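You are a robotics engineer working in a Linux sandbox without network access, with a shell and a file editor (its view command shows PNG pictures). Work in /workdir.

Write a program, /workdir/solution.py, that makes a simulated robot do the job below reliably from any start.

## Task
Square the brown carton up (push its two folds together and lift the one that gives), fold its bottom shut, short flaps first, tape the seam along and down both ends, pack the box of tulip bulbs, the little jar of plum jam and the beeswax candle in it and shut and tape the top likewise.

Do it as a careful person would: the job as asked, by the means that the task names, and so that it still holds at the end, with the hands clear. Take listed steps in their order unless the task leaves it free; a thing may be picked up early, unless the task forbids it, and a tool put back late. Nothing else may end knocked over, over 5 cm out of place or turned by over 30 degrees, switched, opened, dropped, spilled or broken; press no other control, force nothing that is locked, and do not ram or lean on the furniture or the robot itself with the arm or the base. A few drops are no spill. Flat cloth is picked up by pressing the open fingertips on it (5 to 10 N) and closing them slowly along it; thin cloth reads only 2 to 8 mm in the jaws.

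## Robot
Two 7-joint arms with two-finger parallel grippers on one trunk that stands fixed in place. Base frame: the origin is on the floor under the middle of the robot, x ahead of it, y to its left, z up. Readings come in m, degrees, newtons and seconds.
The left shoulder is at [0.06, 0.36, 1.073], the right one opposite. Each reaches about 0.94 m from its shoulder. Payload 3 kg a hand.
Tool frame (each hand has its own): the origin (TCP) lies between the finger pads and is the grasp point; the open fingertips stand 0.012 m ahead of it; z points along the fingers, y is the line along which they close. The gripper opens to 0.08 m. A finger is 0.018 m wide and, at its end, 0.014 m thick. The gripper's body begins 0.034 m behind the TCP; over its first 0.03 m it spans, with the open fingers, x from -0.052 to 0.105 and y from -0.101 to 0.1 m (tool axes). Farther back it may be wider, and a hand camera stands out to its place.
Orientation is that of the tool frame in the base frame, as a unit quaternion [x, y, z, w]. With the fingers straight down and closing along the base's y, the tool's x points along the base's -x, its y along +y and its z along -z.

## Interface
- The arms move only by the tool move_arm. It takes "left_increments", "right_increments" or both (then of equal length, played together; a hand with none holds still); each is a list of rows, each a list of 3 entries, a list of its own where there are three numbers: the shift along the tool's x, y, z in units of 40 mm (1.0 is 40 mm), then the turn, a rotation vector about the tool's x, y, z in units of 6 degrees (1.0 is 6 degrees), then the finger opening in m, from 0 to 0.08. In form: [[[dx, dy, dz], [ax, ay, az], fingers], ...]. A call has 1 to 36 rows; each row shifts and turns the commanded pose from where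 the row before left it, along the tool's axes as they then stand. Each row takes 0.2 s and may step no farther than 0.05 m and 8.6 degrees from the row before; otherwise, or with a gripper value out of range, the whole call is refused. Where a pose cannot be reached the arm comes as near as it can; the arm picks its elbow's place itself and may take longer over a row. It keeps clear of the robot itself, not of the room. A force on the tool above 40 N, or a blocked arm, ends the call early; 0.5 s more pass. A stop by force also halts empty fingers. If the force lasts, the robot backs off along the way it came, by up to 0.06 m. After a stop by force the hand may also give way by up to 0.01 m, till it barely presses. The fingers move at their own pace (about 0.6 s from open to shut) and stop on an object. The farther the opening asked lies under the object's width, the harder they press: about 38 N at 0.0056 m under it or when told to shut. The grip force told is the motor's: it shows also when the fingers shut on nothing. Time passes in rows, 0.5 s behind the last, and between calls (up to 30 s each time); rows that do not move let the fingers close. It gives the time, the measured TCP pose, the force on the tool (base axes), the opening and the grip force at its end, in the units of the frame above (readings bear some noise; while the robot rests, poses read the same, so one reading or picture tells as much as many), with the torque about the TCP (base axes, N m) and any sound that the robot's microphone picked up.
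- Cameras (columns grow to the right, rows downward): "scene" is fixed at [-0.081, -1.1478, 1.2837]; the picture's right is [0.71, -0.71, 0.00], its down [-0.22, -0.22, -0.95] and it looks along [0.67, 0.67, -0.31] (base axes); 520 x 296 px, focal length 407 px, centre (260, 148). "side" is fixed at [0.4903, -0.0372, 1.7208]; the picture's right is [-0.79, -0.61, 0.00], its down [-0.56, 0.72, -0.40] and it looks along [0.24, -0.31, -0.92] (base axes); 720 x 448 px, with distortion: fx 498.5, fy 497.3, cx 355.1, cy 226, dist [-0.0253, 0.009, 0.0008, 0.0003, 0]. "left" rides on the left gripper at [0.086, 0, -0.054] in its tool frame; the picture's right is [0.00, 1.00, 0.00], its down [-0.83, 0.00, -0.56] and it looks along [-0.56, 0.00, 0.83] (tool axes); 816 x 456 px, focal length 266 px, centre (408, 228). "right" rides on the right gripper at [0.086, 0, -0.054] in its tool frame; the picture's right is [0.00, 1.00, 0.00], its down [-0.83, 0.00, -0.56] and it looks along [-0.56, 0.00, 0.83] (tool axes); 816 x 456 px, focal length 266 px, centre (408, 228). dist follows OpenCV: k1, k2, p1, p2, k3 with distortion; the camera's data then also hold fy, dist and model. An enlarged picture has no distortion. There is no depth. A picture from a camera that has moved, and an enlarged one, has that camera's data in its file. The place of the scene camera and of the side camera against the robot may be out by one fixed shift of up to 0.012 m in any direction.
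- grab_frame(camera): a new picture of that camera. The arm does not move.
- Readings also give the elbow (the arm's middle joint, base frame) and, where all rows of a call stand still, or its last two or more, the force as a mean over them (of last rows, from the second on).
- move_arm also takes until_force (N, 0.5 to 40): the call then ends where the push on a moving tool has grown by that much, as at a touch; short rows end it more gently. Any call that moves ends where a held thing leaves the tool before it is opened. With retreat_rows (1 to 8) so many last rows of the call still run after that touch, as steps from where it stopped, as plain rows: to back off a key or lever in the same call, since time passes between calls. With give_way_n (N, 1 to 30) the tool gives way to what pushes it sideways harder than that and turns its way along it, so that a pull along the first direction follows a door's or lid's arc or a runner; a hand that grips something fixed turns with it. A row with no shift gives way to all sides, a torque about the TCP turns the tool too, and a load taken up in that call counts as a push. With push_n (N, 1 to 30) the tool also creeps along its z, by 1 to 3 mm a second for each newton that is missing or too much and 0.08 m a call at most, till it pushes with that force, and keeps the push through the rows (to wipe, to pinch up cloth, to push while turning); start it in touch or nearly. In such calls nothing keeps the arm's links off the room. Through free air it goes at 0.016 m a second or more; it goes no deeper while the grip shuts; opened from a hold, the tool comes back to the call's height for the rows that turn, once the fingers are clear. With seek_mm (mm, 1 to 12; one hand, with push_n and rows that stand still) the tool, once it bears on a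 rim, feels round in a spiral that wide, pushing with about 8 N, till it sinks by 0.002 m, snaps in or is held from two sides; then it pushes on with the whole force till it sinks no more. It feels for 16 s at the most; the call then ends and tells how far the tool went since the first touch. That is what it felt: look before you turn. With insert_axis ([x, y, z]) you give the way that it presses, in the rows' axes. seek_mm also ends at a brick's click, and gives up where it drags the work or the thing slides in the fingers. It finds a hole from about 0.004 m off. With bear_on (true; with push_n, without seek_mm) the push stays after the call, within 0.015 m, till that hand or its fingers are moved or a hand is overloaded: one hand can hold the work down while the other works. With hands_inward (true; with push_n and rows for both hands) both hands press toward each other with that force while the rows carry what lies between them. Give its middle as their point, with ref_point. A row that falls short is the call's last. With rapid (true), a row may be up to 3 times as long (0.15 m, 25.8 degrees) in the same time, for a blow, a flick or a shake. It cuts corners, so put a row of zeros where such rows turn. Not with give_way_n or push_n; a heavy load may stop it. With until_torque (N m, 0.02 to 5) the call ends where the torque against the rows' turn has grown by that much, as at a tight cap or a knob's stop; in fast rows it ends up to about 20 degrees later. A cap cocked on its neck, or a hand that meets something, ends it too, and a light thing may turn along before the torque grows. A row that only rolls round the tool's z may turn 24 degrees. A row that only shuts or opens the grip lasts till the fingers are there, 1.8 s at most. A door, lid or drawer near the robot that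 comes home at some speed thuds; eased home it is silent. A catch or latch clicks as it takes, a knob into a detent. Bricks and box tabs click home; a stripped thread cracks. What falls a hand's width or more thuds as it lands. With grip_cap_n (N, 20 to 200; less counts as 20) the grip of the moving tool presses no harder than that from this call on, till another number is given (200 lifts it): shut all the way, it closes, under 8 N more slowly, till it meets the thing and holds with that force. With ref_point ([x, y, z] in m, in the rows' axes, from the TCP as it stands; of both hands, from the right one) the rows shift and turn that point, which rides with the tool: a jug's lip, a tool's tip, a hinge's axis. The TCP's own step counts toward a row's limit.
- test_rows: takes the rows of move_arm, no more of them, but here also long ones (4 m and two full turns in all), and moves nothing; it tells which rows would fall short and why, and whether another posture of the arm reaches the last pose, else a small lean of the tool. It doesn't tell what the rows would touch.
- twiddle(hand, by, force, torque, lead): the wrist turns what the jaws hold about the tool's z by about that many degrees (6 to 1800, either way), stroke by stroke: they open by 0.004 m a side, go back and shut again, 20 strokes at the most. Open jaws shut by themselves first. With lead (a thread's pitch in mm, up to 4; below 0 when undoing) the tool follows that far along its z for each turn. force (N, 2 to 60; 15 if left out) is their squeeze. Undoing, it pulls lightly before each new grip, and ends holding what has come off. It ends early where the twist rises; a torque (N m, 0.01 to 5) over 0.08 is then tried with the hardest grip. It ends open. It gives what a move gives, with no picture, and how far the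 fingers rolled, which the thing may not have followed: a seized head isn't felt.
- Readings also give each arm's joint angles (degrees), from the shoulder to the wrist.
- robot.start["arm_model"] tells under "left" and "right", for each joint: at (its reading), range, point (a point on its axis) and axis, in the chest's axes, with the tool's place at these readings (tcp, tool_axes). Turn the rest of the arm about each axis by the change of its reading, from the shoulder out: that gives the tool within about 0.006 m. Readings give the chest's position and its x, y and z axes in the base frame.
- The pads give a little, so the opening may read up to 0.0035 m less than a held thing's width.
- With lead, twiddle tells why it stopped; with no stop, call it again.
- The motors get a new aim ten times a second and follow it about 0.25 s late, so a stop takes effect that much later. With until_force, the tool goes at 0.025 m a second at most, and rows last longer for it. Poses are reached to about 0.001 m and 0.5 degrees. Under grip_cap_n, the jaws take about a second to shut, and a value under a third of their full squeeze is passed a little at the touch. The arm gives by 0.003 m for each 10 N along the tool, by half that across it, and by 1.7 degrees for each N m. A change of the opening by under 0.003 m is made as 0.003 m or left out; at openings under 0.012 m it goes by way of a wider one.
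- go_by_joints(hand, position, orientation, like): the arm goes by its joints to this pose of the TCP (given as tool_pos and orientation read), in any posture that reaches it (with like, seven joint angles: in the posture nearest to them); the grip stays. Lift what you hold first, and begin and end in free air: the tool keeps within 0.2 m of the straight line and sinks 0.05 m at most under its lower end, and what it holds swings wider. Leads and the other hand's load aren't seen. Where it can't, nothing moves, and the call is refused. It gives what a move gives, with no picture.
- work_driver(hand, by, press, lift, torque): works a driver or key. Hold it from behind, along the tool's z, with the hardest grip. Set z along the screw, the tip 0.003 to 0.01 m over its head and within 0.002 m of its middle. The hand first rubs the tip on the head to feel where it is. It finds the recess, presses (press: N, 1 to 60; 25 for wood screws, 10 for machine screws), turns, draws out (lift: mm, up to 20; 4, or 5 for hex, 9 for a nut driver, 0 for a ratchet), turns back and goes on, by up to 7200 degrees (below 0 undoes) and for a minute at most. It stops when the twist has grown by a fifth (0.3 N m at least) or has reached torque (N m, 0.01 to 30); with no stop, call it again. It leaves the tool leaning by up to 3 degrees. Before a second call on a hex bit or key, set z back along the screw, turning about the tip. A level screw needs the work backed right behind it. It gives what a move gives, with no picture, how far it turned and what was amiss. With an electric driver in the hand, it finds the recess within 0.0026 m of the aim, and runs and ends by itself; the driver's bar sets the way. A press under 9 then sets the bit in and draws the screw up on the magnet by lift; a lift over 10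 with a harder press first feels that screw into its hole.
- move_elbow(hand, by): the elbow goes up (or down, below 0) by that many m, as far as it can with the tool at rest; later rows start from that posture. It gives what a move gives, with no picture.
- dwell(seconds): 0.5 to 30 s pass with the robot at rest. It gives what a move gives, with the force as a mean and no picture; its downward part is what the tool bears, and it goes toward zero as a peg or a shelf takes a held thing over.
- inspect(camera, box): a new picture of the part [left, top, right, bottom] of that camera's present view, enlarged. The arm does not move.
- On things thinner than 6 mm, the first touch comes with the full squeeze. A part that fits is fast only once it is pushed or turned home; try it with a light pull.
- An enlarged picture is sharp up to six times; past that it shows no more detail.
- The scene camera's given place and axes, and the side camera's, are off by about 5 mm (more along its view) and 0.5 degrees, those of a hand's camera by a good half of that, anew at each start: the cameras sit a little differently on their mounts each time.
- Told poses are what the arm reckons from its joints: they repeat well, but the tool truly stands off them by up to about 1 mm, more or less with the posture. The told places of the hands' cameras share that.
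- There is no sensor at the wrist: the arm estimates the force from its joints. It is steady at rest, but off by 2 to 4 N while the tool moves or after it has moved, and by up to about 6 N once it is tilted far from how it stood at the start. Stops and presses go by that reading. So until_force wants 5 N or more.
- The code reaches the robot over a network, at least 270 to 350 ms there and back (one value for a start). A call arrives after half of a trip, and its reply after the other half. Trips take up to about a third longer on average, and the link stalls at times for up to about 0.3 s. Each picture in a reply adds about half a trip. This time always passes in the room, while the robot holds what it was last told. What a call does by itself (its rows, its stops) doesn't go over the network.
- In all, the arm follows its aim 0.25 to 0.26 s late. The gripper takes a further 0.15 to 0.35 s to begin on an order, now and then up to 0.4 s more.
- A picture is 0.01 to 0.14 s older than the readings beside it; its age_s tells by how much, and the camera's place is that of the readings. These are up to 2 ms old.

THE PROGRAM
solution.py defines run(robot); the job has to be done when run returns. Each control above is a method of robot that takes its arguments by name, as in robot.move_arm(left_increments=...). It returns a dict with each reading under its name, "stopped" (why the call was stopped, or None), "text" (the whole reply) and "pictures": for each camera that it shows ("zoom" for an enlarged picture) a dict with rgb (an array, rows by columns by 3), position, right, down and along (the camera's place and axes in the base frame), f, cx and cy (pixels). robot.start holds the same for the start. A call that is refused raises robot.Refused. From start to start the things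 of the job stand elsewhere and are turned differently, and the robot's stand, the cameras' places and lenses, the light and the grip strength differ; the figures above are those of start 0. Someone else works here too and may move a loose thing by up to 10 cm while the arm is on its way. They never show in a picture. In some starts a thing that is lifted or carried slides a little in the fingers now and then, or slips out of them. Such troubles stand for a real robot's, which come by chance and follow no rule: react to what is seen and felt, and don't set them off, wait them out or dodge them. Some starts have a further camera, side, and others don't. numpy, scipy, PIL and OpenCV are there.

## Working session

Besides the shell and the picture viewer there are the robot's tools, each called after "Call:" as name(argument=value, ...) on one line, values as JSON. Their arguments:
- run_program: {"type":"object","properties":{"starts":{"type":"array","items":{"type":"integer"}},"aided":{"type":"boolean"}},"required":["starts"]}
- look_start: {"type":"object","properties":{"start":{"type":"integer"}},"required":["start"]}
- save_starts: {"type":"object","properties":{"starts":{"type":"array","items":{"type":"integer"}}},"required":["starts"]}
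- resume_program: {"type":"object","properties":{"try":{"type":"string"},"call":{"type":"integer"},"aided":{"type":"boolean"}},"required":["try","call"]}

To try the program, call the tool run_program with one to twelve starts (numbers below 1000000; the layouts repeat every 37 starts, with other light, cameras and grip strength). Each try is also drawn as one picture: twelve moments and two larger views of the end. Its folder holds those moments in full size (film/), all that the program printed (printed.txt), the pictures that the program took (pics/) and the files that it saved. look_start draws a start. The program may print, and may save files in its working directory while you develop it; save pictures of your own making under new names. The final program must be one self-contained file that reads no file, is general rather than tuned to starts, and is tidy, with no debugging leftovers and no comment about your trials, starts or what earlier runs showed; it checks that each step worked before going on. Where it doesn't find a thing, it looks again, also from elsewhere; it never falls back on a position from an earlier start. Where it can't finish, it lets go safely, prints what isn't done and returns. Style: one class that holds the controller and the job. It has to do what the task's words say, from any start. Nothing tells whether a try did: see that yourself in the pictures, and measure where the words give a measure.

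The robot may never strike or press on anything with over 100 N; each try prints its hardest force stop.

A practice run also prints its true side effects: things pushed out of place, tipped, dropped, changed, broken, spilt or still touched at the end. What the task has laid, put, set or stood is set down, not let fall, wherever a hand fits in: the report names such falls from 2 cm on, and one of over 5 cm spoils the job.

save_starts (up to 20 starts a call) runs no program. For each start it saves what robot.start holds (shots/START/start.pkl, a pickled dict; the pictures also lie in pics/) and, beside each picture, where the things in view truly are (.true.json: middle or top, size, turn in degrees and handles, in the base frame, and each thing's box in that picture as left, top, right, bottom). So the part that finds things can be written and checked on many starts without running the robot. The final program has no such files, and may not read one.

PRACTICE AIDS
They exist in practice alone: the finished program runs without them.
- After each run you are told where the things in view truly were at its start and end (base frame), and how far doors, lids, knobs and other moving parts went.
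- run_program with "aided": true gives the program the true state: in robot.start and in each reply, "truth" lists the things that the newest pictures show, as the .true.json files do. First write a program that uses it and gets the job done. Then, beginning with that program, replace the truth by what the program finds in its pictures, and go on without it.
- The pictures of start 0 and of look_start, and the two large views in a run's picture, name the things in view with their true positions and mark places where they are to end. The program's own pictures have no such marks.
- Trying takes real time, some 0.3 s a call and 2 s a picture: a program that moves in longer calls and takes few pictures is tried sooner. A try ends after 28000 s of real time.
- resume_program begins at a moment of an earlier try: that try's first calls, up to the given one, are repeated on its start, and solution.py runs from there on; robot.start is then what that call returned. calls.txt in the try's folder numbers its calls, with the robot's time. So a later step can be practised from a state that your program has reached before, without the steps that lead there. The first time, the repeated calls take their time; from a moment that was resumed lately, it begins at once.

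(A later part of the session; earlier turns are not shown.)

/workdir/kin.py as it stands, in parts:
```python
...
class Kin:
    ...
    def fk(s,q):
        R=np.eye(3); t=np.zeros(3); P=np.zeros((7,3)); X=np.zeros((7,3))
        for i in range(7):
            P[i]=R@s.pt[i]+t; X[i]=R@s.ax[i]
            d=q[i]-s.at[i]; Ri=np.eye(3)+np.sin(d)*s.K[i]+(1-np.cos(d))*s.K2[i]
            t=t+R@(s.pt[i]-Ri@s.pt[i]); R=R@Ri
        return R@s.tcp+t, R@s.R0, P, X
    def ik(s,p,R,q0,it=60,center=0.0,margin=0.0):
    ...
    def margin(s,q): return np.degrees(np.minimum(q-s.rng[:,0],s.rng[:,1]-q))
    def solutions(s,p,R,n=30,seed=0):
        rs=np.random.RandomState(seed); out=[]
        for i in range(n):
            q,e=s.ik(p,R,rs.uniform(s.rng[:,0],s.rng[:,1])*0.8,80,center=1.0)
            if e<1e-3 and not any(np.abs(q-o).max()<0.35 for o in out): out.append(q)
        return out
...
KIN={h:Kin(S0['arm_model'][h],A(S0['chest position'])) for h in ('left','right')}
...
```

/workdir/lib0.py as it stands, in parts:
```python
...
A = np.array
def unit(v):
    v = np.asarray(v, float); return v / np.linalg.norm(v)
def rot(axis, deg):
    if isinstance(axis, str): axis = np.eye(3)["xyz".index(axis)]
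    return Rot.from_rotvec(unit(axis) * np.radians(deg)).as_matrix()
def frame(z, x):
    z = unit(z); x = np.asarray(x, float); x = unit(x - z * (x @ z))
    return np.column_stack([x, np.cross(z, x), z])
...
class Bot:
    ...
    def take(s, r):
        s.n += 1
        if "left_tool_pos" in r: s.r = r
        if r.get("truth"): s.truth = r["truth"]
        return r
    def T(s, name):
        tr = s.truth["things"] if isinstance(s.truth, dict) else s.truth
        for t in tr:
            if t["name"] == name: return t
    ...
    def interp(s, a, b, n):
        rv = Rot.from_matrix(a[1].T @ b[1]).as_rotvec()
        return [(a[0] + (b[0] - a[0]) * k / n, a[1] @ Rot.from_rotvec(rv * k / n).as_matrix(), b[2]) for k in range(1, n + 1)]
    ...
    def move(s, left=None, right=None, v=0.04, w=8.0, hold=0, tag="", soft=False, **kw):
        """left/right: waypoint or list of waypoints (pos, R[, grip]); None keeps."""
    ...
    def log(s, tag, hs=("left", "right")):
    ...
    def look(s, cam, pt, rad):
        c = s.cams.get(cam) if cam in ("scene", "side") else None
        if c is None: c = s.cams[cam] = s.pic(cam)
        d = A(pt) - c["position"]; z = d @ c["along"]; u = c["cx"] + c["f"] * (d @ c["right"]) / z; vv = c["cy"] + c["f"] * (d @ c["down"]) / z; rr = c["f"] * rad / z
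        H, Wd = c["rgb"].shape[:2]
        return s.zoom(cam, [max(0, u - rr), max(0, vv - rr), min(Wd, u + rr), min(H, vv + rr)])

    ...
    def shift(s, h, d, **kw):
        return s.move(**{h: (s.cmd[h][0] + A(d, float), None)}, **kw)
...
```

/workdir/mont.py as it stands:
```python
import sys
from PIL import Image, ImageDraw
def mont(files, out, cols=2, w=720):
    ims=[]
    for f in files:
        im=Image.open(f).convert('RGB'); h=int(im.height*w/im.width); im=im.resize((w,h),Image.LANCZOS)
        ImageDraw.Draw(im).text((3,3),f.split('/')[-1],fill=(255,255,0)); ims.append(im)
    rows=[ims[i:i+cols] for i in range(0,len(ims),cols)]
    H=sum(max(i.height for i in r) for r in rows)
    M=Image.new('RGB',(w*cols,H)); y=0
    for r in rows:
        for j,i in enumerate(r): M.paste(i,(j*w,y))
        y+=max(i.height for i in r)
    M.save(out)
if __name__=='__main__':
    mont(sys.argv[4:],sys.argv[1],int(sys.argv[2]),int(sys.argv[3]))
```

View /workdir/runs/025_start0/film.png

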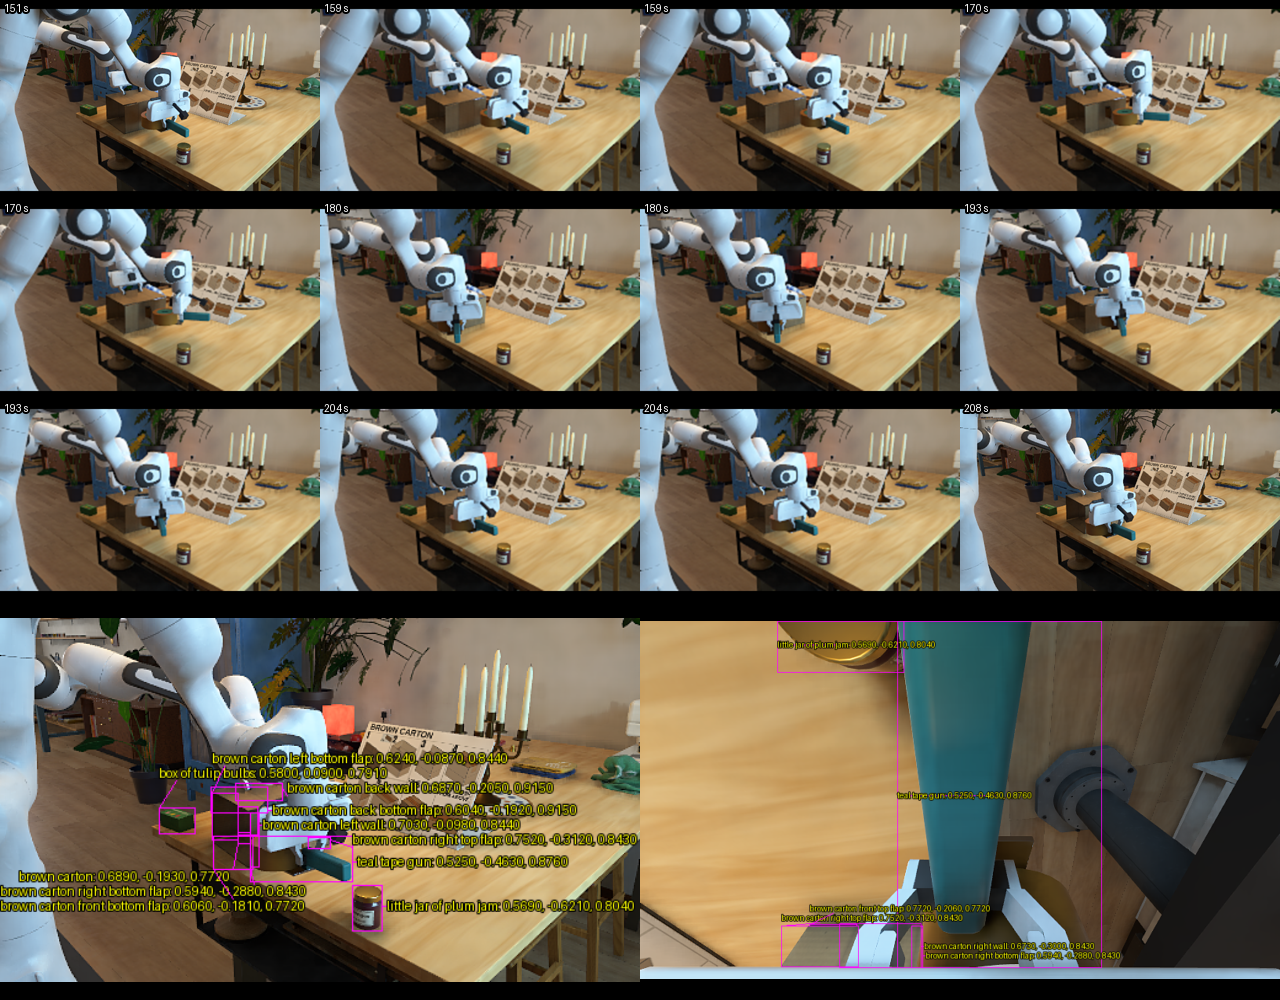

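```bash
cd /workdir; cat > e1.py <<'E'
Z = A([0, 0, 1.0])
RT=A([-0.175,-0.033,0])
def go(b):
    robot=b.robot; b.show=2
    b.g["left"]=0.08; b.g["right"]=0; b.cmd["left"]=(b.cmd["left"][0]-Z*0.005,b.cmd["left"][1])
    b.shift("left",-Z*0.005,v=0.003,hold=2)
    def gp(s,off,phi=0):
        P=C+(0.1+0.0115+0.012+off)*a+bb*s+Z*0.073; R=rot(bb,4)@rot("z",-phi)@frame(-Z,a)
        return P-R@RT,R
    for phi,s0,s1 in ((-30,0.035,-0.035),(-30,-0.035,0.035),):
        c=b.T("brown carton"); yaw=np.radians(c["yaw"]); a=A([np.cos(yaw),np.sin(yaw),0]); C=A([*c["centre"][:2],0.77]); bb=np.cross(Z,a)
        b.move(right=[gp(s0,0.04,phi),gp(s0,0.012,phi)],v=0.02,tag="near%g"%phi,hold=1)
        b.move(right=gp(s0,-0.002,phi),v=0.003,tag="in",hold=2)
        b.move(right=gp(s0,-0.006,phi),v=0.003,tag="in",hold=4)
        b.move(right=gp(0,-0.006,phi),v=0.005,tag="mid",hold=1)
        b.move(right=gp(s1,-0.006,phi),v=0.005,tag="end",hold=1)
        b.move(right=gp(s1*2,0.025,phi),v=0.005,tag="off",hold=1)
        b.look("side",C+0.11*a+Z*0.1+bb*0.0,0.1)
    b.move(right=gp(0.1,0.04,phi),v=0.01,tag="off",hold=1)
    b.look("scene",C+0.11*a+Z*0.1+bb*0.0,0.12)
E
cat lib0.py e1.py > solution.py
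```

```text
(no output)
```

Call:
resume_program(try="024_start0", call=74, aided=true)

```text
start 0: the program ran to its end; ended at 193 s after 19 calls; force stops 0; side effects: pc carton back is still touched; pc carton back bottom is still touched; pc carton back top is still touched; pc gun is still touched; picture: runs/026_start0/film.png
truly, at the start (base frame, m): brown carton middle [0.69, -0.28, 0.772], turned -90.0 degrees; box of tulip bulbs middle [0.597, -0.059, 0.791], turned 96.0 degrees; brown carton inside top [0.648, -0.28, 0.843], turned -90.0 degrees; little jar of plum jam middle [0.69, -0.595, 0.804], turned -90.0 degrees; beeswax candle middle [0.73, -0.1, 0.797], turned -90.0 degrees; brown carton back bottom flap middle [0.607, -0.42, 0.781], turned to 0.0 degrees (shut 90.0, open 0.0); brown carton right bottom flap middle [0.611, -0.45, 0.774], turned to -0.0 degrees (shut 90.0, open 0.0); brown carton left bottom flap middle [0.611, -0.25, 0.778], turned to 0.0 degrees (shut 90.0, open 0.0); brown carton front bottom flap middle [0.607, -0.28, 0.772], turned to 0.0 degrees (shut 90.0, open 0.0); brown carton left wall middle [0.69, -0.25, 0.778], turned to 2.0 degrees (shut 90.0, open 0.0); brown carton back wall middle [0.69, -0.42, 0.781], turned to 178.0 degrees (shut 90.0, open 0.0); brown carton right wall middle [0.69, -0.45, 0.774], turned to 2.0 degrees (shut 90.0, open 0.0)
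truly, at the end (base frame, m): brown carton middle [0.689, -0.194, 0.772], turned -99.0 degrees; box of tulip bulbs middle [0.58, 0.09, 0.791], turned 96.0 degrees; little jar of plum jam middle [0.569, -0.621, 0.804], turned -90.0 degrees; beeswax candle middle [0.76, 0.09, 0.797], turned -80.0 degrees; brown carton back wall middle [0.687, -0.205, 0.915], turned to 94.8 degrees (shut 90.0, open 0.0); teal tape gun middle [0.766, -0.52, 0.831], turned 111.0 degrees; brown carton back top flap middle [0.77, -0.218, 0.915], turned to 0.0 degrees (shut 90.0, open 0.0); brown carton back bottom flap middle [0.604, -0.192, 0.915], turned to 0.0 degrees (shut 90.0, open 0.0); brown carton left wall middle [0.703, -0.099, 0.844], turned to 85.2 degrees (shut 90.0, open 0.0); brown carton left top flap middle [0.782, -0.111, 0.844], turned to 0.0 degrees (shut 90.0, open 0.0); brown carton left bottom flap middle [0.624, -0.087, 0.844], turned to 0.0 degrees (shut 90.0, open 0.0); brown carton right wall middle [0.673, -0.3, 0.843], turned to 85.2 degrees (shut 90.0, open 0.0); brown carton right top flap middle [0.752, -0.312, 0.843], turned to -0.0 degrees (shut 90.0, open 0.0); brown carton right bottom flap middle [0.594, -0.288, 0.843], turned to -0.0 degrees (shut 90.0, open 0.0); brown carton front top flap middle [0.772, -0.206, 0.772], turned to 0.0 degrees (shut 90.0, open 0.0); brown carton front bottom flap middle [0.606, -0.181, 0.772], turned to 0.1 degrees (shut 90.0, open 0.0)
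truly, parts that move: brown carton back bottom flap turns from 90 (shut) to 0 (open) degrees: 0 at the start, 0 to 0 on the way, 0 at the end; brown carton right bottom flap turns from 90 (shut) to 0 (open) degrees: -0 at the start, -0 to -0 on the way, -0 at the end; brown carton left bottom flap turns from 90 (shut) to 0 (open) degrees: 0 at the start, 0 to 0 on the way, 0 at the end; brown carton front bottom flap turns from 90 (shut) to 0 (open) degrees: 0 at the start, 0 to 0.1 on the way, 0.1 at the end; brown carton left wall turns from 90 (shut) to 0 (open) degrees: 2 at the start, 2 to 86.7 on the way, 85.2 at the end; brown carton back wall turns from 90 (shut) to 0 (open) degrees: 178 at the start, 93.3 to 178 on the way, 94.8 at the end; brown carton right wall turns from 90 (shut) to 0 (open) degrees: 2 at the start, 2 to 86.7 on the way, 85.2 at the end; brown carton back top flap turns from 90 (shut) to 0 (open) degrees: 0 at the start, 0 to 0 on the way, 0 at the end
```

```bash
cd /workdir; ./lg 's/b\[LRFB.*//' 900; d=$(ls -d runs/* | tail -1); ls $d/pics; python mont.py tmp/m.png 3 460 $d/pics/*zoom.png
```

```text
03:07
runs/026_start0
#1 t161  |L p(693 -170 932) e(0 -0 10) F(-0.8 -0.8 14.1) T(0.2 0.2 0.0) g79.8 >> ton(689 -195 772) y-99.0 t0 gun(693 -491 867) y81.0 t0 wall 86 
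#2 t163 near-30 |R p(734 -509 831) e(0 0 -0) F(0.8 -1.3 -3.6) T(-0.1 -0.0 0.1) g22.1 >> ton(689 -195 772) y-99.0 t0 gun(706 -483 831) y111.0 t4 wall 86 
#3 t165 in |R p(737 -496 831) e(0 -0 -0) F(1.3 -1.6 -4.1) T(-0.1 -0.1 0.2) g22.1 >> ton(689 -195 772) y-99.0 t0 gun(708 -470 831) y111.0 t4 wall 86 
#4 t167 in |R p(737 -494 831) e(-0 -2 -0) F(0.0 -5.6 -3.9) T(-0.1 -0.1 0.4) g22.1 >> ton(689 -195 772) y-99.0 t0 gun(708 -468 831) y111.0 t4 wall 86 
#5 t170 mid |R p(703 -488 831) e(0 -3 -0) F(2.3 -5.2 -4.2) T(-0.1 0.1 0.3) g22.1 >> ton(689 -195 772) y-99.0 t0 gun(675 -463 832) y111.0 t4 wall 86 
#6 t172 end |R p(669 -483 831) e(1 -3 0) F(1.4 -6.7 -4.6) T(-0.1 0.1 0.3) g22.1 >> ton(689 -195 772) y-99.0 t0 gun(641 -458 832) y111.0 t4 wall 86 
#7 t175 off |R p(629 -506 832) e(0 -0 0) F(1.3 -1.0 -4.0) T(-0.1 0.1 0.2) g22.1 >> ton(689 -194 772) y-99.0 t0 gun(601 -480 832) y111.0 t3 wall 86 
#10 t178 near-30 |R p(666 -497 832) e(1 0 0) F(1.1 -1.9 -4.7) T(-0.0 0.0 0.1) g22.1 >> ton(689 -194 772) y-99.0 t0 gun(638 -472 832) y111.0 t3 wall 86 
#11 t180 in |R p(668 -484 831) e(1 -0 -0) F(-0.3 -5.1 -5.5) T(-0.1 -0.2 0.2) g22.1 >> ton(689 -194 772) y-99.0 t0 gun(640 -458 831) y111.0 t3 wall 86 
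#12 t182 in |R p(668 -482 831) e(0 -3 -1) F(-0.7 -7.9 -5.2) T(-0.1 -0.2 0.4) g22.1 >> ton(689 -194 772) y-99.0 t0 gun(640 -457 831) y112.0 t4 wall 86 
#13 t184 mid |R p(702 -488 830) e(-0 -3 -1)/0.7 F(-0.8 -6.5 -4.8) T(-0.0 -0.1 0.6) g22.1 >> ton(689 -194 772) y-99.0 t0 gun(674 -462 831) y112.0 t4 wall 86 
#14 t187 end |R p(737 -493 830) e(-0 -2 -1)/0.7 F(-2.0 -5.6 -4.5) T(-0.1 -0.2 0.6) g22.1 >> ton(689 -194 772) y-99.0 t0 gun(708 -468 831) y112.0 t3 wall 86 
#15 t190 off |R p(767 -526 830) e(0 0 -1) F(-0.6 -0.5 -3.3) T(-0.2 -0.1 0.1) g22.1 >> ton(689 -194 772) y-99.0 t0 gun(739 -501 831) y111.0 t3 wall 85 
#17 t192 off |R p(794 -546 831) e(0 0 -0) F(0.0 -0.7 -4.8) T(-0.2 -0.0 0.2) g22.1 >> ton(689 -194 772) y-99.0 t0 gun(766 -520 831) y111.0 t3 wall 85 
117_side.json
117_side.png
118_zoom.json
118_zoom.png
127_zoom.json
127_zoom.png
129_scene.json
129_scene.png
130_zoom.json
130_zoom.png
```

View /workdir/tmp/m.png

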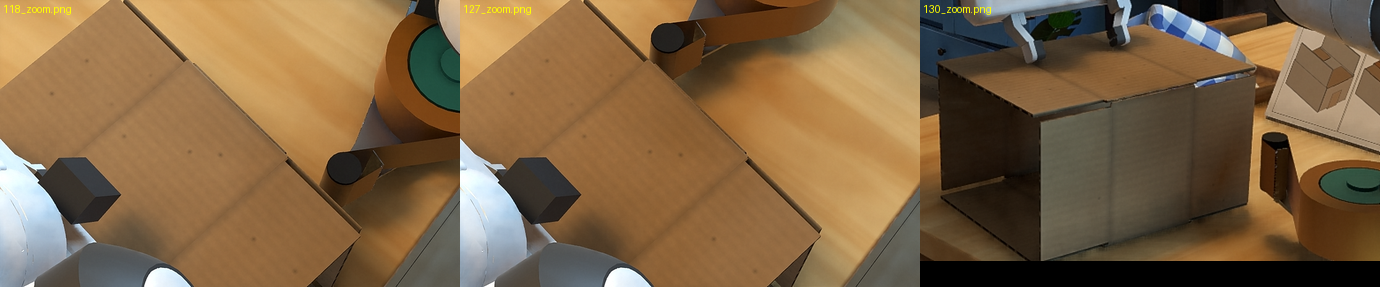

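```bash
cd /workdir; cat > k1.py <<'E'
from kin import *
Z=A([0,0,1.0]); RT=A([-0.175,-0.033,0])
def track(h,poses,n=14):
    k=KIN[h]; best=[]
    for q in k.solutions(*poses[0],n=n):
        q0=q.copy(); m=99; ok=True
        for p,R in poses:
            q,e=k.ik(p,R,q,16,center=1.0)
            if e>2e-3: ok=False;break
            m=min(m,k.margin(q).min())
        if ok: best.append((round(m),np.degrees(q0).round().astype(int).tolist(),np.degrees(q).round().astype(int).tolist(),k.fk(q)[2][3].round(2).tolist()))
    return sorted(best,reverse=True)
def tape(c,yaw,top,flip=False):
    a=A([np.cos(np.radians(yaw)),np.sin(np.radians(yaw)),0]); T=-a; n=np.cross(Z,a)
    out=[]
    for s,z,lam in [(-0.112,-0.045,-50),(-0.112,0,-45),(-0.1,0.012,-25),(-0.05,0.012,0),(0,0.012,15),(0.05,0.012,30),(0.1,0.012,45),(0.112,0,60),(0.112,-0.05,60),(0.112,-0.05,30)]:
        l=np.radians(lam); u=-(Z*np.cos(l)+T*np.sin(l)); R=frame(n,-u); P=A([*c,top])+T*s+Z*z
        out.append((P-R@RT,R@rot('z',180) if flip else R))
    return out
if __name__=="__main__":
  for c in ((0.66,-0.12),(0.66,-0.22)):
    for yaw in (-90,-70,-45,-20,0):
        for top in (0.94,0.87):
            r=track('right',tape(c,yaw,top))
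            print(c,yaw,top,r[:1])
E
time python k1.py
```

```text
(0.66, -0.12) -90 0.94 []
(0.66, -0.12) -90 0.87 []
(0.66, -0.12) -70 0.94 []
(0.66, -0.12) -70 0.87 []
(0.66, -0.12) -45 0.94 []
(0.66, -0.12) -45 0.87 []
(0.66, -0.12) -20 0.94 []
(0.66, -0.12) -20 0.87 []
(0.66, -0.12) 0 0.94 []
(0.66, -0.12) 0 0.87 []
(0.66, -0.22) -90 0.94 []
(0.66, -0.22) -90 0.87 []
(0.66, -0.22) -70 0.94 []
(0.66, -0.22) -70 0.87 []
(0.66, -0.22) -45 0.94 []
(0.66, -0.22) -45 0.87 []
(0.66, -0.22) -20 0.94 []
(0.66, -0.22) -20 0.87 []
(0.66, -0.22) 0 0.94 []
(0.66, -0.22) 0 0.87 []
real	0m6.147s
user	0m6.020s
sys	0m0.101s
```

```bash
cd /workdir; cat > k2.py <<'E'
from k1 import *
k=KIN['right']; print(np.degrees(k.rng).round(), S0['arm_model']['right'])
for yaw in (-90,-45,0):
  ps=tape((0.66,-0.15),yaw,0.94)
  for i in (0,4,8):
    print(yaw,i,ps[i][0])
    for q in k.solutions(*ps[i],n=30)[:5]: print('   ',np.degrees(q).round(),k.margin(q).min().round(),k.fk(q)[2][3].round(2))
E
python k2.py
```

```text
[[-164.  164.]
 [ -99.   99.]
 [-164.  164.]
 [   6.  174.]
 [-164.  164.]
 [ -33.  179.]
 [-209.  119.]] {'at': [-12.04, -44.81, 2.38, 160.52, 1.87, 64.32, -11.19], 'range': [[-164.0, 164.0], [-99.0, 99.0], [-164.0, 164.0], [6.0, 174.0], [-164.0, 164.0], [-33.0, 179.0], [-209.0, 119.0]], 'point': [[0.06, -0.36, 0.0], [0.06, -0.36, 0.0], [-0.1578, -0.3136, 0.2242], [-0.0999, -0.3224, 0.2823], [0.2752, -0.3936, 0.1899], [0.2752, -0.3936, 0.1899], [0.3614, -0.4106, 0.0828]], 'axis': [[0.0, 0.0, 1.0], [0.2085, 0.978, 0.0], [-0.6892, 0.147, 0.7095], [0.1795, 0.9833, -0.0293], [0.8839, -0.1743, -0.4341], [0.1935, 0.9811, 0.0002], [-0.0008, 0.0003, -1.0]], 'slides': [False, False, False, False, False, False, False], 'tcp': [0.3613, -0.4106, -0.0172], 'tool_axes': [[-1.0, -0.0005, 0.0008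], [-0.0005, 1.0, 0.0003], [-0.0008, 0.0003, -1.0]]}
-90 0 [ 0.66   -0.4173  0.9822]
    [  90.  -59. -103.  137.  163.   49.    3.] 1.0 [ 0.14 -0.64  1.22]
    [-89.  55.  76. 138. 163.  50.   6.] 1.0 [ 0.15 -0.63  1.24]
-90 4 [ 0.66   -0.1366  1.1296]
    [  12.    0.   13.  129. -144.   46.  -42.] 20.0 [ 0.14 -0.32  1.39]
    [  86.    1.  -61.  129. -144.   45.  -41.] 20.0 [ 0.14 -0.32  1.39]
    [ 118.   -7.  -91.  130. -145.   49.  -48.] 19.0 [ 0.15 -0.36  1.39]
    [-76. -90.  86. 119. 164.  15.  89.] 0.0 [ 0.06 -0.03  1.08]
    [  56.    0.  -31.  129. -144.   45.  -42.] 20.0 [ 0.14 -0.32  1.39]
-90 8 [0.66   0.0971 1.0061]
    [  81.   41.  -43.  101. -111.   44.  -86.] 53.0 [ 0.15 -0.12  1.27]
    [ 90.  85. -65.  74. 119. -29.  82.] 4.0 [ 0.14 -0.04  1.07]
    [-90. -86. 113.  73. 124. -28.  79.] 5.0 [ 0.14 -0.04  1.06]
    [-81. -66. 106.  99. -92.  20. -80.] 33.0 [ 0.09 -0.05  1.18]
    [-155.  -35. -155.  105. -132.   69. -101.] 9.0 [ 0.26 -0.23  1.29]
-45 0 [ 0.849  -0.339   0.9822]
    [-44.  55.  50.  90.  91.  40.  84.] 35.0 [ 0.31 -0.52  1.21]
-45 4 [ 0.6505 -0.1405  1.1296]
    [ 116.  -95.  -86.  119. -154.   11. -134.] 4.0 [ 0.27 -0.61  1.05]
    [ -8.  -1.  22. 131. 137.  49.  16.] 27.0 [ 0.14 -0.34  1.39]
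    [106. -17. -88. 129. 136.  38.   4.] 28.0 [ 0.16 -0.42  1.38]
    [ 17.  -1.  -2. 131. 137.  49.  16.] 27.0 [ 0.14 -0.34  1.39]
    [-28.  -1.  42. 131. 138.  49.  17.] 26.0 [ 0.14 -0.34  1.39]
-45 8 [0.4853 0.0247 1.0061]
0 0 [ 0.9273 -0.15    0.9822]
0 4 [ 0.6466 -0.15    1.1296]
    [ 24.  17. -27. 113.  95.  96.  37.] 61.0 [ 0.22 -0.33  1.35]
    [-15.  16.  17. 113.  87.  86.  37.] 61.0 [ 0.22 -0.38  1.35]
    [115. -52. -97. 115.  51.  52.  48.] 47.0 [ 0.24 -0.56  1.26]
    [-38.  20.  43. 113.  81.  79.  38.] 61.0 [ 0.23 -0.42  1.35]
    [-57.  33.  68. 113.  69.  66.  40.] 61.0 [ 0.23 -0.48  1.32]
0 8 [ 0.4129 -0.15    1.0061]
    [-27.  -3.  27. 156.  91.  91. -34.] 18.0 [ 0.13 -0.35  1.39]
    [ 56.  -4. -55. 156.  89.  87. -34.] 18.0 [ 0.13 -0.38  1.39]
    [ 16.  -2. -15. 156.  90.  89. -34.] 18.0 [ 0.13 -0.36  1.39]
    [ 108.  -86. -106.  131. -164.  -33. -177.] 0.0 [ 0.24 -0.64  1.07]
    [ -72.   86.   74.  131. -164.  -33. -177.] 0.0 [ 0.24 -0.64  1.07]
```

```bash
cd /workdir; cat > k2.py <<'E'
from k1 import *
def tape(c,yaw,top,l0=-25,pitch=0,l1=60):
    a=A([np.cos(np.radians(yaw)),np.sin(np.radians(yaw)),0]); T=-a; n=np.cross(Z,a)
    out=[]
    for s,z,lam in [(-0.112,-0.045,l0),(-0.112,0,l0),(-0.1,0.012,-15),(-0.05,0.012,0),(0,0.012,15),(0.05,0.012,30),(0.1,0.012,45),(0.112,0,l1),(0.112,-0.05,l1),(0.112,-0.05,30)]:
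        l=np.radians(lam); u=-(Z*np.cos(l)+T*np.sin(l)); R=frame(n,-u); P=A([*c,top])+T*s+Z*z
        out.append((P-R@RT,R@rot('y',-pitch)))
    return out
if __name__=="__main__":
  for c in ((0.65,-0.05),(0.65,-0.15),(0.65,-0.28)):
    for yaw in (-90,-60,-45,-30,-15,0):
        for top in (0.94,0.87):
            r=track('right',tape(c,yaw,top))
            print(c,yaw,top,r[:1])
E
time python k2.py
```

```text
(0.65, -0.05) -90 0.94 [(0, [93, 16, -80, 140, -164, 50, 31], [90, 42, -54, 99, -102, 37, -62], [0.13, -0.11, 1.27])]
(0.65, -0.05) -90 0.87 [(2, [86, 39, -70, 139, -159, 54, 50], [87, 48, -49, 98, -104, 40, -56], [0.14, -0.09, 1.24])]
(0.65, -0.05) -60 0.94 []
(0.65, -0.05) -60 0.87 []
(0.65, -0.05) -45 0.94 []
(0.65, -0.05) -45 0.87 []
(0.65, -0.05) -30 0.94 []
(0.65, -0.05) -30 0.87 []
(0.65, -0.05) -15 0.94 [(19, [-8, 55, 25, 67, 84, 62, 84], [-5, -2, 31, 145, 126, 67, 0], [0.12, -0.32, 1.39])]
(0.65, -0.05) -15 0.87 [(21, [-7, 62, 23, 64, 84, 63, 79], [-52, 44, 79, 140, 115, 39, -28], [0.27, -0.49, 1.29])]
(0.65, -0.05) 0 0.94 []
(0.65, -0.05) 0 0.87 []
(0.65, -0.15) -90 0.94 []
(0.65, -0.15) -90 0.87 []
(0.65, -0.15) -60 0.94 []
(0.65, -0.15) -60 0.87 []
(0.65, -0.15) -45 0.94 []
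(0.65, -0.15) -45 0.87 []
(0.65, -0.15) -30 0.94 []
(0.65, -0.15) -30 0.87 []
(0.65, -0.15) -15 0.94 [(10, [-14, 53, 20, 69, 83, 71, 84], [-1, -7, 13, 152, 113, 76, 3], [0.1, -0.34, 1.4])]
(0.65, -0.15) -15 0.87 [(12, [-13, 60, 19, 66, 83, 72, 80], [-37, 7, 47, 150, 111, 75, -9], [0.17, -0.37, 1.38])]
(0.65, -0.15) 0 0.94 [(13, [-3, 78, 16, 25, 75, 87, 103], [-19, -1, 19, 145, 91, 90, 6], [0.13, -0.36, 1.39])]
(0.65, -0.15) 0 0.87 []
(0.65, -0.28) -90 0.94 []
(0.65, -0.28) -90 0.87 []
(0.65, -0.28) -60 0.94 []
(0.65, -0.28) -60 0.87 []
(0.65, -0.28) -45 0.94 []
(0.65, -0.28) -45 0.87 []
(0.65, -0.28) -30 0.94 []
(0.65, -0.28) -30 0.87 []
(0.65, -0.28) -15 0.94 [(8, [-20, 57, 12, 61, 82, 84, 88], [-26, -8, 14, 152, 94, 89, 5], [0.1, -0.36, 1.4])]
(0.65, -0.28) -15 0.87 [(10, [-19, 63, 12, 58, 82, 84, 84], [-36, 5, 25, 151, 93, 87, -5], [0.16, -0.39, 1.38])]
(0.65, -0.28) 0 0.94 []
(0.65, -0.28) 0 0.87 []
real	0m11.427s
user	0m11.288s
sys	0m0.028s
```

```bash
cd /workdir; cat > k3.py <<'E'
from k1 import *
def clamp(P,m,r,beta):
    b=np.radians(beta); z=m*np.cos(b)+r*np.sin(b); x=m*np.sin(b)-r*np.cos(b)
    return P-m*(0.012*np.cos(b)+0.009*abs(np.sin(b)))*1.0,frame(z,x)
def tip(c,yaw,side,r0=45,beta=28):
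    a=A([np.cos(np.radians(yaw)),np.sin(np.radians(yaw)),0]); bb=np.cross(Z,a); out=[]
    for t in np.linspace(0,90,7):
        Q=rot(a,-t); r=Q@(-Z*np.cos(np.radians(r0))+bb*np.sin(np.radians(r0)))
        P=A([*c,0.77+np.interp(t,[0,30,60,90],[0.10,0.17,0.17,0.118])])+side*a*0.103
        out.append(clamp(P,-side*a,r,beta))
    return out
def flip(c,yaw,side,sgn,b0,b1):
    a=A([np.cos(np.radians(yaw)),np.sin(np.radians(yaw)),0]); n=np.cross(Z,a); out=[]
    for t in np.linspace(0,180,13):
        r=rot(n,sgn*t)@(-Z*np.sign(b0)); be=np.interp(t,[0,45,135,180],[abs(b0)*np.sign(b0)**2,10,-10,-abs(b1)])
        if b0<0: r=rot(n,sgn*t)@Z; be=np.interp(t,[0,45,135,180],[b0,-10,10,b1])
        P=A([*c,0.77+np.interp(t,[0,30,150,180],[0.11,0.17,0.17,0.06])])-side*n*0.073
        out.append(clamp(P,side*n,r,be))
    return out
if __name__=="__main__":
  print(rot(A([0,-1,0]),-90)@A([1,0,0]))
  for c in ((0.65,-0.1),(0.65,-0.18)):
    for yaw in (-100,-85,-70):
        for h,side in (('left',-1),('right',1)): print('tip',c,yaw,h,track(h,tip(c,yaw,side))[:1])
  for sgn in (1,-1):
    for b0,b1 in ((28,-40),(-40,28)):
        for h,side in (('left',-1),('right',1)): print('flip',sgn,b0,h,track(h,flip((0.63,-0.1),-18,side,sgn,b0,b1))[:1])
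E
time python k3.py
```

```text
[ 0.  0. -1.]
tip (0.65, -0.1) -100 left [(23, [4, 41, 19, 104, 95, 48, -12], [21, 57, -11, 71, 72, 95, 96], [0.35, 0.26, 1.18])]
tip (0.65, -0.1) -100 right [(33, [-46, 39, 51, 127, 100, 35, -30], [-13, 37, 10, 107, 63, 79, 86], [0.31, -0.4, 1.28])]
tip (0.65, -0.1) -85 left [(26, [-20, 47, 50, 111, 116, 25, -38], [9, 43, 9, 96, 72, 72, 93], [0.33, 0.31, 1.25])]
tip (0.65, -0.1) -85 right [(34, [3, 33, -4, 116, 93, 68, -15], [11, 50, -20, 85, 67, 104, 85], [0.35, -0.33, 1.22])]
tip (0.65, -0.1) -70 left [(13, [7, 31, 23, 120, 151, 38, -45], [-9, 38, 32, 112, 81, 49, 86], [0.31, 0.36, 1.28])]
tip (0.65, -0.1) -70 right [(29, [4, 42, -7, 100, 80, 79, -10], [8, 67, -20, 52, 65, 120, 90], [0.38, -0.34, 1.12])]
tip (0.65, -0.18) -100 left [(17, [-5, 53, 42, 96, 85, 30, -11], [25, 62, -9, 62, 75, 91, 102], [0.35, 0.24, 1.15])]
tip (0.65, -0.18) -100 right [(34, [-47, 34, 42, 128, 91, 45, -24], [-15, 38, 4, 104, 59, 87, 85], [0.31, -0.42, 1.27])]
tip (0.65, -0.18) -85 left [(23, [-5, 48, 43, 102, 124, 24, -39], [17, 47, 8, 90, 76, 68, 96], [0.33, 0.27, 1.23])]
tip (0.65, -0.18) -85 right [(38, [1, 34, -13, 115, 89, 76, -15], [7, 53, -25, 80, 66, 112, 81], [0.36, -0.36, 1.2])]
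tip (0.65, -0.18) -70 left [(4, [33, 34, 3, 111, 160, 37, -38], [3, 42, 29, 105, 86, 45, 88], [0.32, 0.31, 1.26])]
tip (0.65, -0.18) -70 right [(29, [0, 44, -13, 98, 77, 87, -11], [0, 70, -20, 46, 61, 125, 88], [0.38, -0.39, 1.11])]
flip 1 28 left []
flip 1 28 right []
flip 1 -40 left [(47, [24, 43, -3, 90, 62, 62, -124], [11, 52, 11, 86, 63, 63, 49], [0.35, 0.29, 1.2])]
flip 1 -40 right [(41, [-13, 21, 24, 129, 82, 35, -136], [-41, 43, 50, 126, 81, 29, 28], [0.29, -0.48, 1.27])]
flip -1 28 left [(44, [11, 46, 11, 89, 63, 65, 52], [9, 49, 18, 89, 49, 52, -122], [0.34, 0.29, 1.22])]
flip -1 28 right [(40, [-16, 24, 23, 129, 92, 46, 33], [-36, 39, 50, 127, 72, 19, -138], [0.29, -0.45, 1.29])]
flip -1 -40 left []
flip -1 -40 right []
real	0m5.902s
user	0m5.978s
sys	0m0.043s
```

```bash
cd /workdir; cat >> lib0.py <<'E'
Z = A([0, 0, 1.0])
def heading(yaw): return A([np.cos(np.radians(yaw)), np.sin(np.radians(yaw)), 0])
def clamp(P, m, r, beta, g=0.04):
    t = np.radians(beta); z = m * np.cos(t) + r * np.sin(t); x = m * np.sin(t) - r * np.cos(t)
    return P - z * 0.012 - x * 0.009 * np.clip(beta / 8, -1, 1), frame(z, x), g
E
cat > e1.py <<'E'
def go(b):
    robot=b.robot; b.show=True
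    c=b.T("brown carton"); yaw=c["yaw"]; a=heading(yaw); C=A([*c["centre"][:2],0.77]); bb=np.cross(Z,a)
    O=C+a*0.005+Z*0.073
    def pose(side,t,off,O,yaw):
        a=heading(yaw); bb=np.cross(Z,a); Q=rot(a,-t); r=Q@unit(bb-Z)
        return clamp(O+Q@(Z*0.022)+side*a*(0.1035+off),-side*a,r,28)
    S={"left":-1,"right":1}
    def both(L,**kw): return b.move(**{h:[pose(s,*x) for x in L] for h,s in S.items()},**kw)
    both([(0,0.05,O+Z*0.12,yaw),(0,0.03,O,yaw),(0,0.012,O,yaw)],tag="near",hold=1)
    both([(0,-0.0035,O,yaw)],v=0.004,tag="in",hold=2)
    b.look("scene",O,0.25)
    E=A([0.65,-0.2,0.77+0.118])
    both([(0,-0.0035,O+Z*0.03,yaw)],v=0.01,tag="lift",hold=1)
    both([(t,-0.0035,O+(E-O)*t/90+Z*np.interp(t,[0,30,60,90],[0.03,0.06,0.05,0.02]),yaw+(-80-yaw)*t/90) for t in range(10,91,10)],v=0.02,w=5,tag="turn",hold=1)
    both([(90,-0.0035,E+Z*0.002,-80)],v=0.005,tag="down",hold=1)
    both([(90,-0.0035,E-Z*0.001,-80)],v=0.005,tag="down",hold=1)
    b.look("scene",O,0.25)
    both([(90,0.03,E,-80)],v=0.01,tag="out")
    both([(90,0.07,E+Z*0.15,-80)],tag="up")
    b.look("side",O,0.25)
    b.out(b.T("brown carton"))
E
cat lib0.py e1.py > solution.py
```

```text
(no output)
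```

Call:
resume_program(try="020_start0", call=49, aided=true)

```text
start 0: the program ran to its end; ended at 139 s after 13 calls; force stops 0; side effects: none; picture: runs/027_start0/film.png
truly, at the start (base frame, m): brown carton middle [0.69, -0.28, 0.772], turned -90.0 degrees; box of tulip bulbs middle [0.597, -0.059, 0.791], turned 96.0 degrees; brown carton inside top [0.648, -0.28, 0.843], turned -90.0 degrees; little jar of plum jam middle [0.69, -0.595, 0.804], turned -90.0 degrees; beeswax candle middle [0.73, -0.1, 0.797], turned -90.0 degrees; brown carton back bottom flap middle [0.607, -0.42, 0.781], turned to 0.0 degrees (shut 90.0, open 0.0); brown carton right bottom flap middle [0.611, -0.45, 0.774], turned to -0.0 degrees (shut 90.0, open 0.0); brown carton left bottom flap middle [0.611, -0.25, 0.778], turned to 0.0 degrees (shut 90.0, open 0.0); brown carton front bottom flap middle [0.607, -0.28, 0.772], turned to 0.0 degrees (shut 90.0, open 0.0); brown carton left wall middle [0.69, -0.25, 0.778], turned to 2.0 degrees (shut 90.0, open 0.0); brown carton back wall middle [0.69, -0.42, 0.781], turned to 178.0 degrees (shut 90.0, open 0.0); brown carton right wall middle [0.69, -0.45, 0.774], turned to 2.0 degrees (shut 90.0, open 0.0)
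truly, at the end (base frame, m): brown carton middle [0.664, -0.193, 0.772], turned -82.0 degrees; box of tulip bulbs middle [0.58, 0.09, 0.791], turned 96.0 degrees; brown carton inside top [0.623, -0.199, 0.843], turned -82.0 degrees; little jar of plum jam middle [0.569, -0.621, 0.804], turned -90.0 degrees; beeswax candle middle [0.76, 0.09, 0.797], turned -80.0 degrees; brown carton left wall middle [0.651, -0.097, 0.844], turned to 85.9 degrees (shut 90.0, open 0.0); brown carton right wall middle [0.679, -0.299, 0.843], turned to 85.9 degrees (shut 90.0, open 0.0); brown carton back wall middle [0.666, -0.203, 0.915], turned to 94.1 degrees (shut 90.0, open 0.0); brown carton right top flap middle [0.758, -0.287, 0.843], turned to 1.4 degrees (shut 90.0, open 0.0); brown carton left bottom flap middle [0.572, -0.108, 0.844], turned to 0.0 degrees (shut 90.0, open 0.0); brown carton left top flap middle [0.73, -0.086, 0.844], turned to 0.0 degrees (shut 90.0, open 0.0); brown carton right bottom flap middle [0.6, -0.31, 0.843], turned to -0.0 degrees (shut 90.0, open 0.0); brown carton back top flap middle [0.749, -0.191, 0.915], turned to 0.1 degrees (shut 90.0, open 0.0); brown carton back bottom flap middle [0.583, -0.214, 0.915], turned to 0.1 degrees (shut 90.0, open 0.0); brown carton front bottom flap middle [0.581, -0.205, 0.773], turned to 1.3 degrees (shut 90.0, open 0.0); brown carton front top flap middle [0.747, -0.182, 0.772], turned to 0.9 degrees (shut 90.0, open 0.0)
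truly, parts that move: brown carton back bottom flap turns from 90 (shut) to 0 (open) degrees: 0 at the start, 0 to 0.1 on the way, 0.1 at the end; brown carton right bottom flap turns from 90 (shut) to 0 (open) degrees: -0 at the start, -0 to -0 on the way, -0 at the end; brown carton left bottom flap turns from 90 (shut) to 0 (open) degrees: 0 at the start, 0 to 0 on the way, 0 at the end; brown carton front bottom flap turns from 90 (shut) to 0 (open) degrees: 0 at the start, 0 to 1.3 on the way, 1.3 at the end; brown carton left wall turns from 90 (shut) to 0 (open) degrees: 2 at the start, 2 to 88.1 on the way, 85.9 at the end; brown carton back wall turns from 90 (shut) to 0 (open) degrees: 178 at the start, 91.9 to 178 on the way, 94.1 at the end; brown carton right wall turns from 90 (shut) to 0 (open) degrees: 2 at the start, 2 to 88.1 on the way, 85.9 at the end; brown carton right top flap turns from 90 (shut) to 0 (open) degrees: -0 at the start, -0 to 1.4 on the way, 1.4 at the end
```

```bash
cd /workdir; ./lg 's/T([^)]*)//g' 900; d=$(ls -d runs/* | tail -1); ls $d/pics; python mont.py tmp/m.png 3 460 $d/pics/*zoom.png
```

```text
03:13
runs/027_start0
#1 t120 near |L p(709 -76 863) e(1 -0 -0) F(-2.1 -0.5 1.2)  g40.0 |R p(668 -334 863) e(0 -1 -0) F(2.4 -1.9 -0.6)  g39.7 >> ton(687 -199 772) y-99.0 t0 wall 86 b[LRFB 0 -0 0 0] t[LRFB 0 -0 0 0]
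#2 t122 in |L p(707 -87 864) e(2 3 0) F(-1.8 6.2 1.1)  g40.0 |R p(670 -321 863) e(-0 -3 -0) F(0.7 -6.3 -0.6)  g39.7 >> ton(687 -200 772) y-96.0 t0 wall 88 b[LRFB 0 -0 0 0] t[LRFB 0 -0 0 0]
#5 t124 lift |L p(708 -87 894) e(2 3 0) F(-0.5 3.7 2.4)  g40.0 |R p(670 -321 893) e(-0 -3 -0) F(0.1 -6.5 -2.7)  g39.7 >> ton(686 -200 772) y-97.0 t0 wall 88 b[LRFB 0 -0 0 0] t[LRFB 0 -0 0 0]
#6 t131 turn |L p(652 -80 906) e(1 3 -1)/0.6 F(-0.9 5.2 1.7)  g40.0 |R p(690 -313 906) e(0 -4 -1) F(3.9 -4.8 0.1)  g39.7 >> ton(665 -192 772) y-81.0 t0 wall 88 b[LRFB 0 -0 1 0] t[LRFB 0 1 1 0]
#7 t133 down |L p(652 -80 888) e(1 3 -1) F(-2.8 5.6 2.6)  g40.0 |R p(690 -313 888) e(-0 -4 -0) F(4.0 -4.8 0.1)  g39.7 >> ton(664 -193 772) y-82.0 t0 wall 88 b[LRFB 0 -0 1 0] t[LRFB 0 1 1 0]
#8 t134 down |L p(651 -80 884) e(1 3 -1) F(-2.3 4.9 1.8)  g40.0 |R p(691 -313 884) e(1 -4 -1) F(4.3 -5.8 0.4)  g39.7 >> ton(664 -193 772) y-82.0 t0 wall 88 b[LRFB 0 -0 1 0] t[LRFB 0 1 1 0]
#10 t136 out |L p(645 -50 886) e(1 0 0) F(-0.2 -0.8 -0.9)  g40.0 |R p(696 -344 886) e(0 -1 0) F(2.0 0.3 0.0)  g39.7 >> ton(664 -193 772) y-82.0 t0 wall 86 b[LRFB 0 -0 1 0] t[LRFB 0 1 1 0]
#11 t138 up |L p(638 -9 1036) e(1 2 -1) F(0.1 -0.5 1.3)  g40.0 |R p(704 -383 1037) e(1 -1 0) F(3.1 -0.1 -0.1)  g39.7 >> ton(664 -193 772) y-82.0 t0 wall 86 b[LRFB 0 -0 1 0] t[LRFB 0 1 1 0]
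{'name': 'brown carton', 'centre': [0.664, -0.193, 0.772], 'size': [0.2, 0.096, 0.004], 'yaw': -82.0, 'tilt': 0, 'foot_top_z': [0.77, 0.773]}
077_scene.json
077_scene.png
078_zoom.json
078_zoom.png
084_zoom.json
084_zoom.png
087_side.json
087_side.png
089_zoom.json
089_zoom.png
```

View /workdir/tmp/m.png

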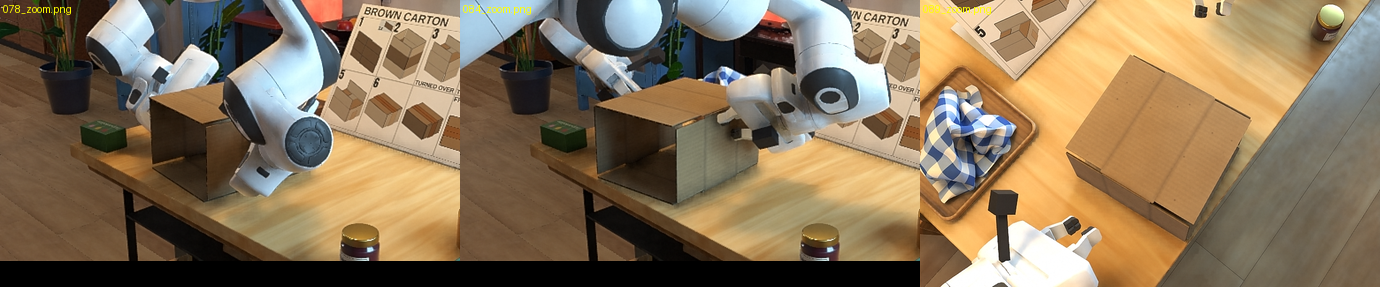

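```bash
cd /workdir; cat > e1.py <<'E'
def go(b):
    robot=b.robot; b.show=True
    c=b.T("brown carton"); yaw=c["yaw"]; a=heading(yaw); C=A([*c["centre"][:2],0.77]); bb=np.cross(Z,a)
    O=C+a*0.005+Z*0.073
    def pose(side,t,off,O,yaw):
        a=heading(yaw); bb=np.cross(Z,a); Q=rot(a,-t); r=Q@unit(bb-Z)
        return clamp(O+Q@(Z*0.022)+side*a*(0.1035+off),-side*a,r,28)
    S={"left":-1,"right":1}
    def both(L,**kw): return b.move(**{h:[pose(s,*x) for x in L] for h,s in S.items()},**kw)
    both([(0,0.05,O+Z*0.12,yaw),(0,0.03,O,yaw),(0,0.012,O,yaw)],tag="near",hold=1)
    for pre in (0.0035,0.006,0.009,0.013):
        both([(0,-pre,O,yaw)],v=0.004,tag="in",hold=2)
        both([(0,-pre,O+Z*0.015,yaw)],v=0.003,tag="lift",hold=3)
        b.take(robot.dwell(seconds=1)); b.log("dwell")
        both([(0,-pre,O,yaw)],v=0.005,tag="down")
E
cat lib0.py e1.py > solution.py
```

```text
(no output)
```

Call:
resume_program(try="020_start0", call=49, aided=true)

```text
start 0: the program ran to its end; ended at 149 s after 17 calls; force stops 0; side effects: pc carton right is still touched; pc carton left is still touched; pc carton right bottom is still touched; picture: runs/028_start0/film.png
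truly, at the start (base frame, m): brown carton middle [0.69, -0.28, 0.772], turned -90.0 degrees; box of tulip bulbs middle [0.597, -0.059, 0.791], turned 96.0 degrees; brown carton inside top [0.648, -0.28, 0.843], turned -90.0 degrees; little jar of plum jam middle [0.69, -0.595, 0.804], turned -90.0 degrees; beeswax candle middle [0.73, -0.1, 0.797], turned -90.0 degrees; brown carton back bottom flap middle [0.607, -0.42, 0.781], turned to 0.0 degrees (shut 90.0, open 0.0); brown carton right bottom flap middle [0.611, -0.45, 0.774], turned to -0.0 degrees (shut 90.0, open 0.0); brown carton left bottom flap middle [0.611, -0.25, 0.778], turned to 0.0 degrees (shut 90.0, open 0.0); brown carton front bottom flap middle [0.607, -0.28, 0.772], turned to 0.0 degrees (shut 90.0, open 0.0); brown carton left wall middle [0.69, -0.25, 0.778], turned to 2.0 degrees (shut 90.0, open 0.0); brown carton back wall middle [0.69, -0.42, 0.781], turned to 178.0 degrees (shut 90.0, open 0.0); brown carton right wall middle [0.69, -0.45, 0.774], turned to 2.0 degrees (shut 90.0, open 0.0)
truly, at the end (base frame, m): brown carton middle [0.693, -0.2, 0.813], turned -93.0 degrees; box of tulip bulbs middle [0.58, 0.09, 0.791], turned 96.0 degrees; brown carton inside top [0.653, -0.168, 0.878], turned -93.0 degrees; little jar of plum jam middle [0.569, -0.621, 0.804], turned -90.0 degrees; brown carton left wall middle [0.699, -0.114, 0.843], turned to 59.5 degrees (shut 90.0, open 0.0); brown carton right wall middle [0.687, -0.299, 0.925], turned to 59.5 degrees (shut 90.0, open 0.0); brown carton left top flap middle [0.778, -0.119, 0.843], turned to 0.0 degrees (shut 90.0, open 0.0); brown carton left bottom flap middle [0.619, -0.109, 0.843], turned to 0.0 degrees (shut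 90.0, open 0.0); brown carton right bottom flap middle [0.608, -0.293, 0.925], turned to 2.0 degrees (shut 90.0, open 0.0); brown carton right top flap middle [0.767, -0.304, 0.925], turned to -0.0 degrees (shut 90.0, open 0.0); brown carton back wall middle [0.693, -0.213, 0.955], turned to 120.5 degrees (shut 90.0, open 0.0); brown carton front top flap middle [0.777, -0.205, 0.813], turned to 0.0 degrees (shut 90.0, open 0.0); brown carton front bottom flap middle [0.61, -0.195, 0.813], turned to 0.0 degrees (shut 90.0, open 0.0); brown carton back bottom flap middle [0.609, -0.208, 0.955], turned to 0.0 degrees (shut 90.0, open 0.0); brown carton back top flap middle [0.776, -0.218, 0.955], turned to 0.0 degrees (shut 90.0, open 0.0); checked napkin middle [0.969, 0.016, 0.807], its own corners [[1.05, -0.079, 0.783], [0.895, 0.055, 0.775], [1.008, 0.097, 0.775], [1.03, 0.073, 0.775]], 23% lying open
truly, parts that move: brown carton back bottom flap turns from 90 (shut) to 0 (open) degrees: 0 at the start, 0 to 0 on the way, 0 at the end; brown carton right bottom flap turns from 90 (shut) to 0 (open) degrees: -0 at the start, -0 to 2.6 on the way, 2 at the end; brown carton left bottom flap turns from 90 (shut) to 0 (open) degrees: 0 at the start, 0 to 0 on the way, 0 at the end; brown carton front bottom flap turns from 90 (shut) to 0 (open) degrees: 0 at the start, 0 to 0 on the way, 0 at the end; brown carton left wall turns from 90 (shut) to 0 (open) degrees: 2 at the start, 2 to 87.6 on the way, 59.5 at the end; brown carton back wall turns from 90 (shut) to 0 (open) degrees: 178 at the start, 92.4 to 178 on the way, 120.5 at the end; brown carton right wall turns from 90 (shut) to 0 (open) degrees: 2 at the start, 2 to 87.6 on the way, 59.5 at the end; brown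 carton right top flap turns from 90 (shut) to 0 (open) degrees: -0 at the start, -0 to -0 on the way, -0 at the end
```

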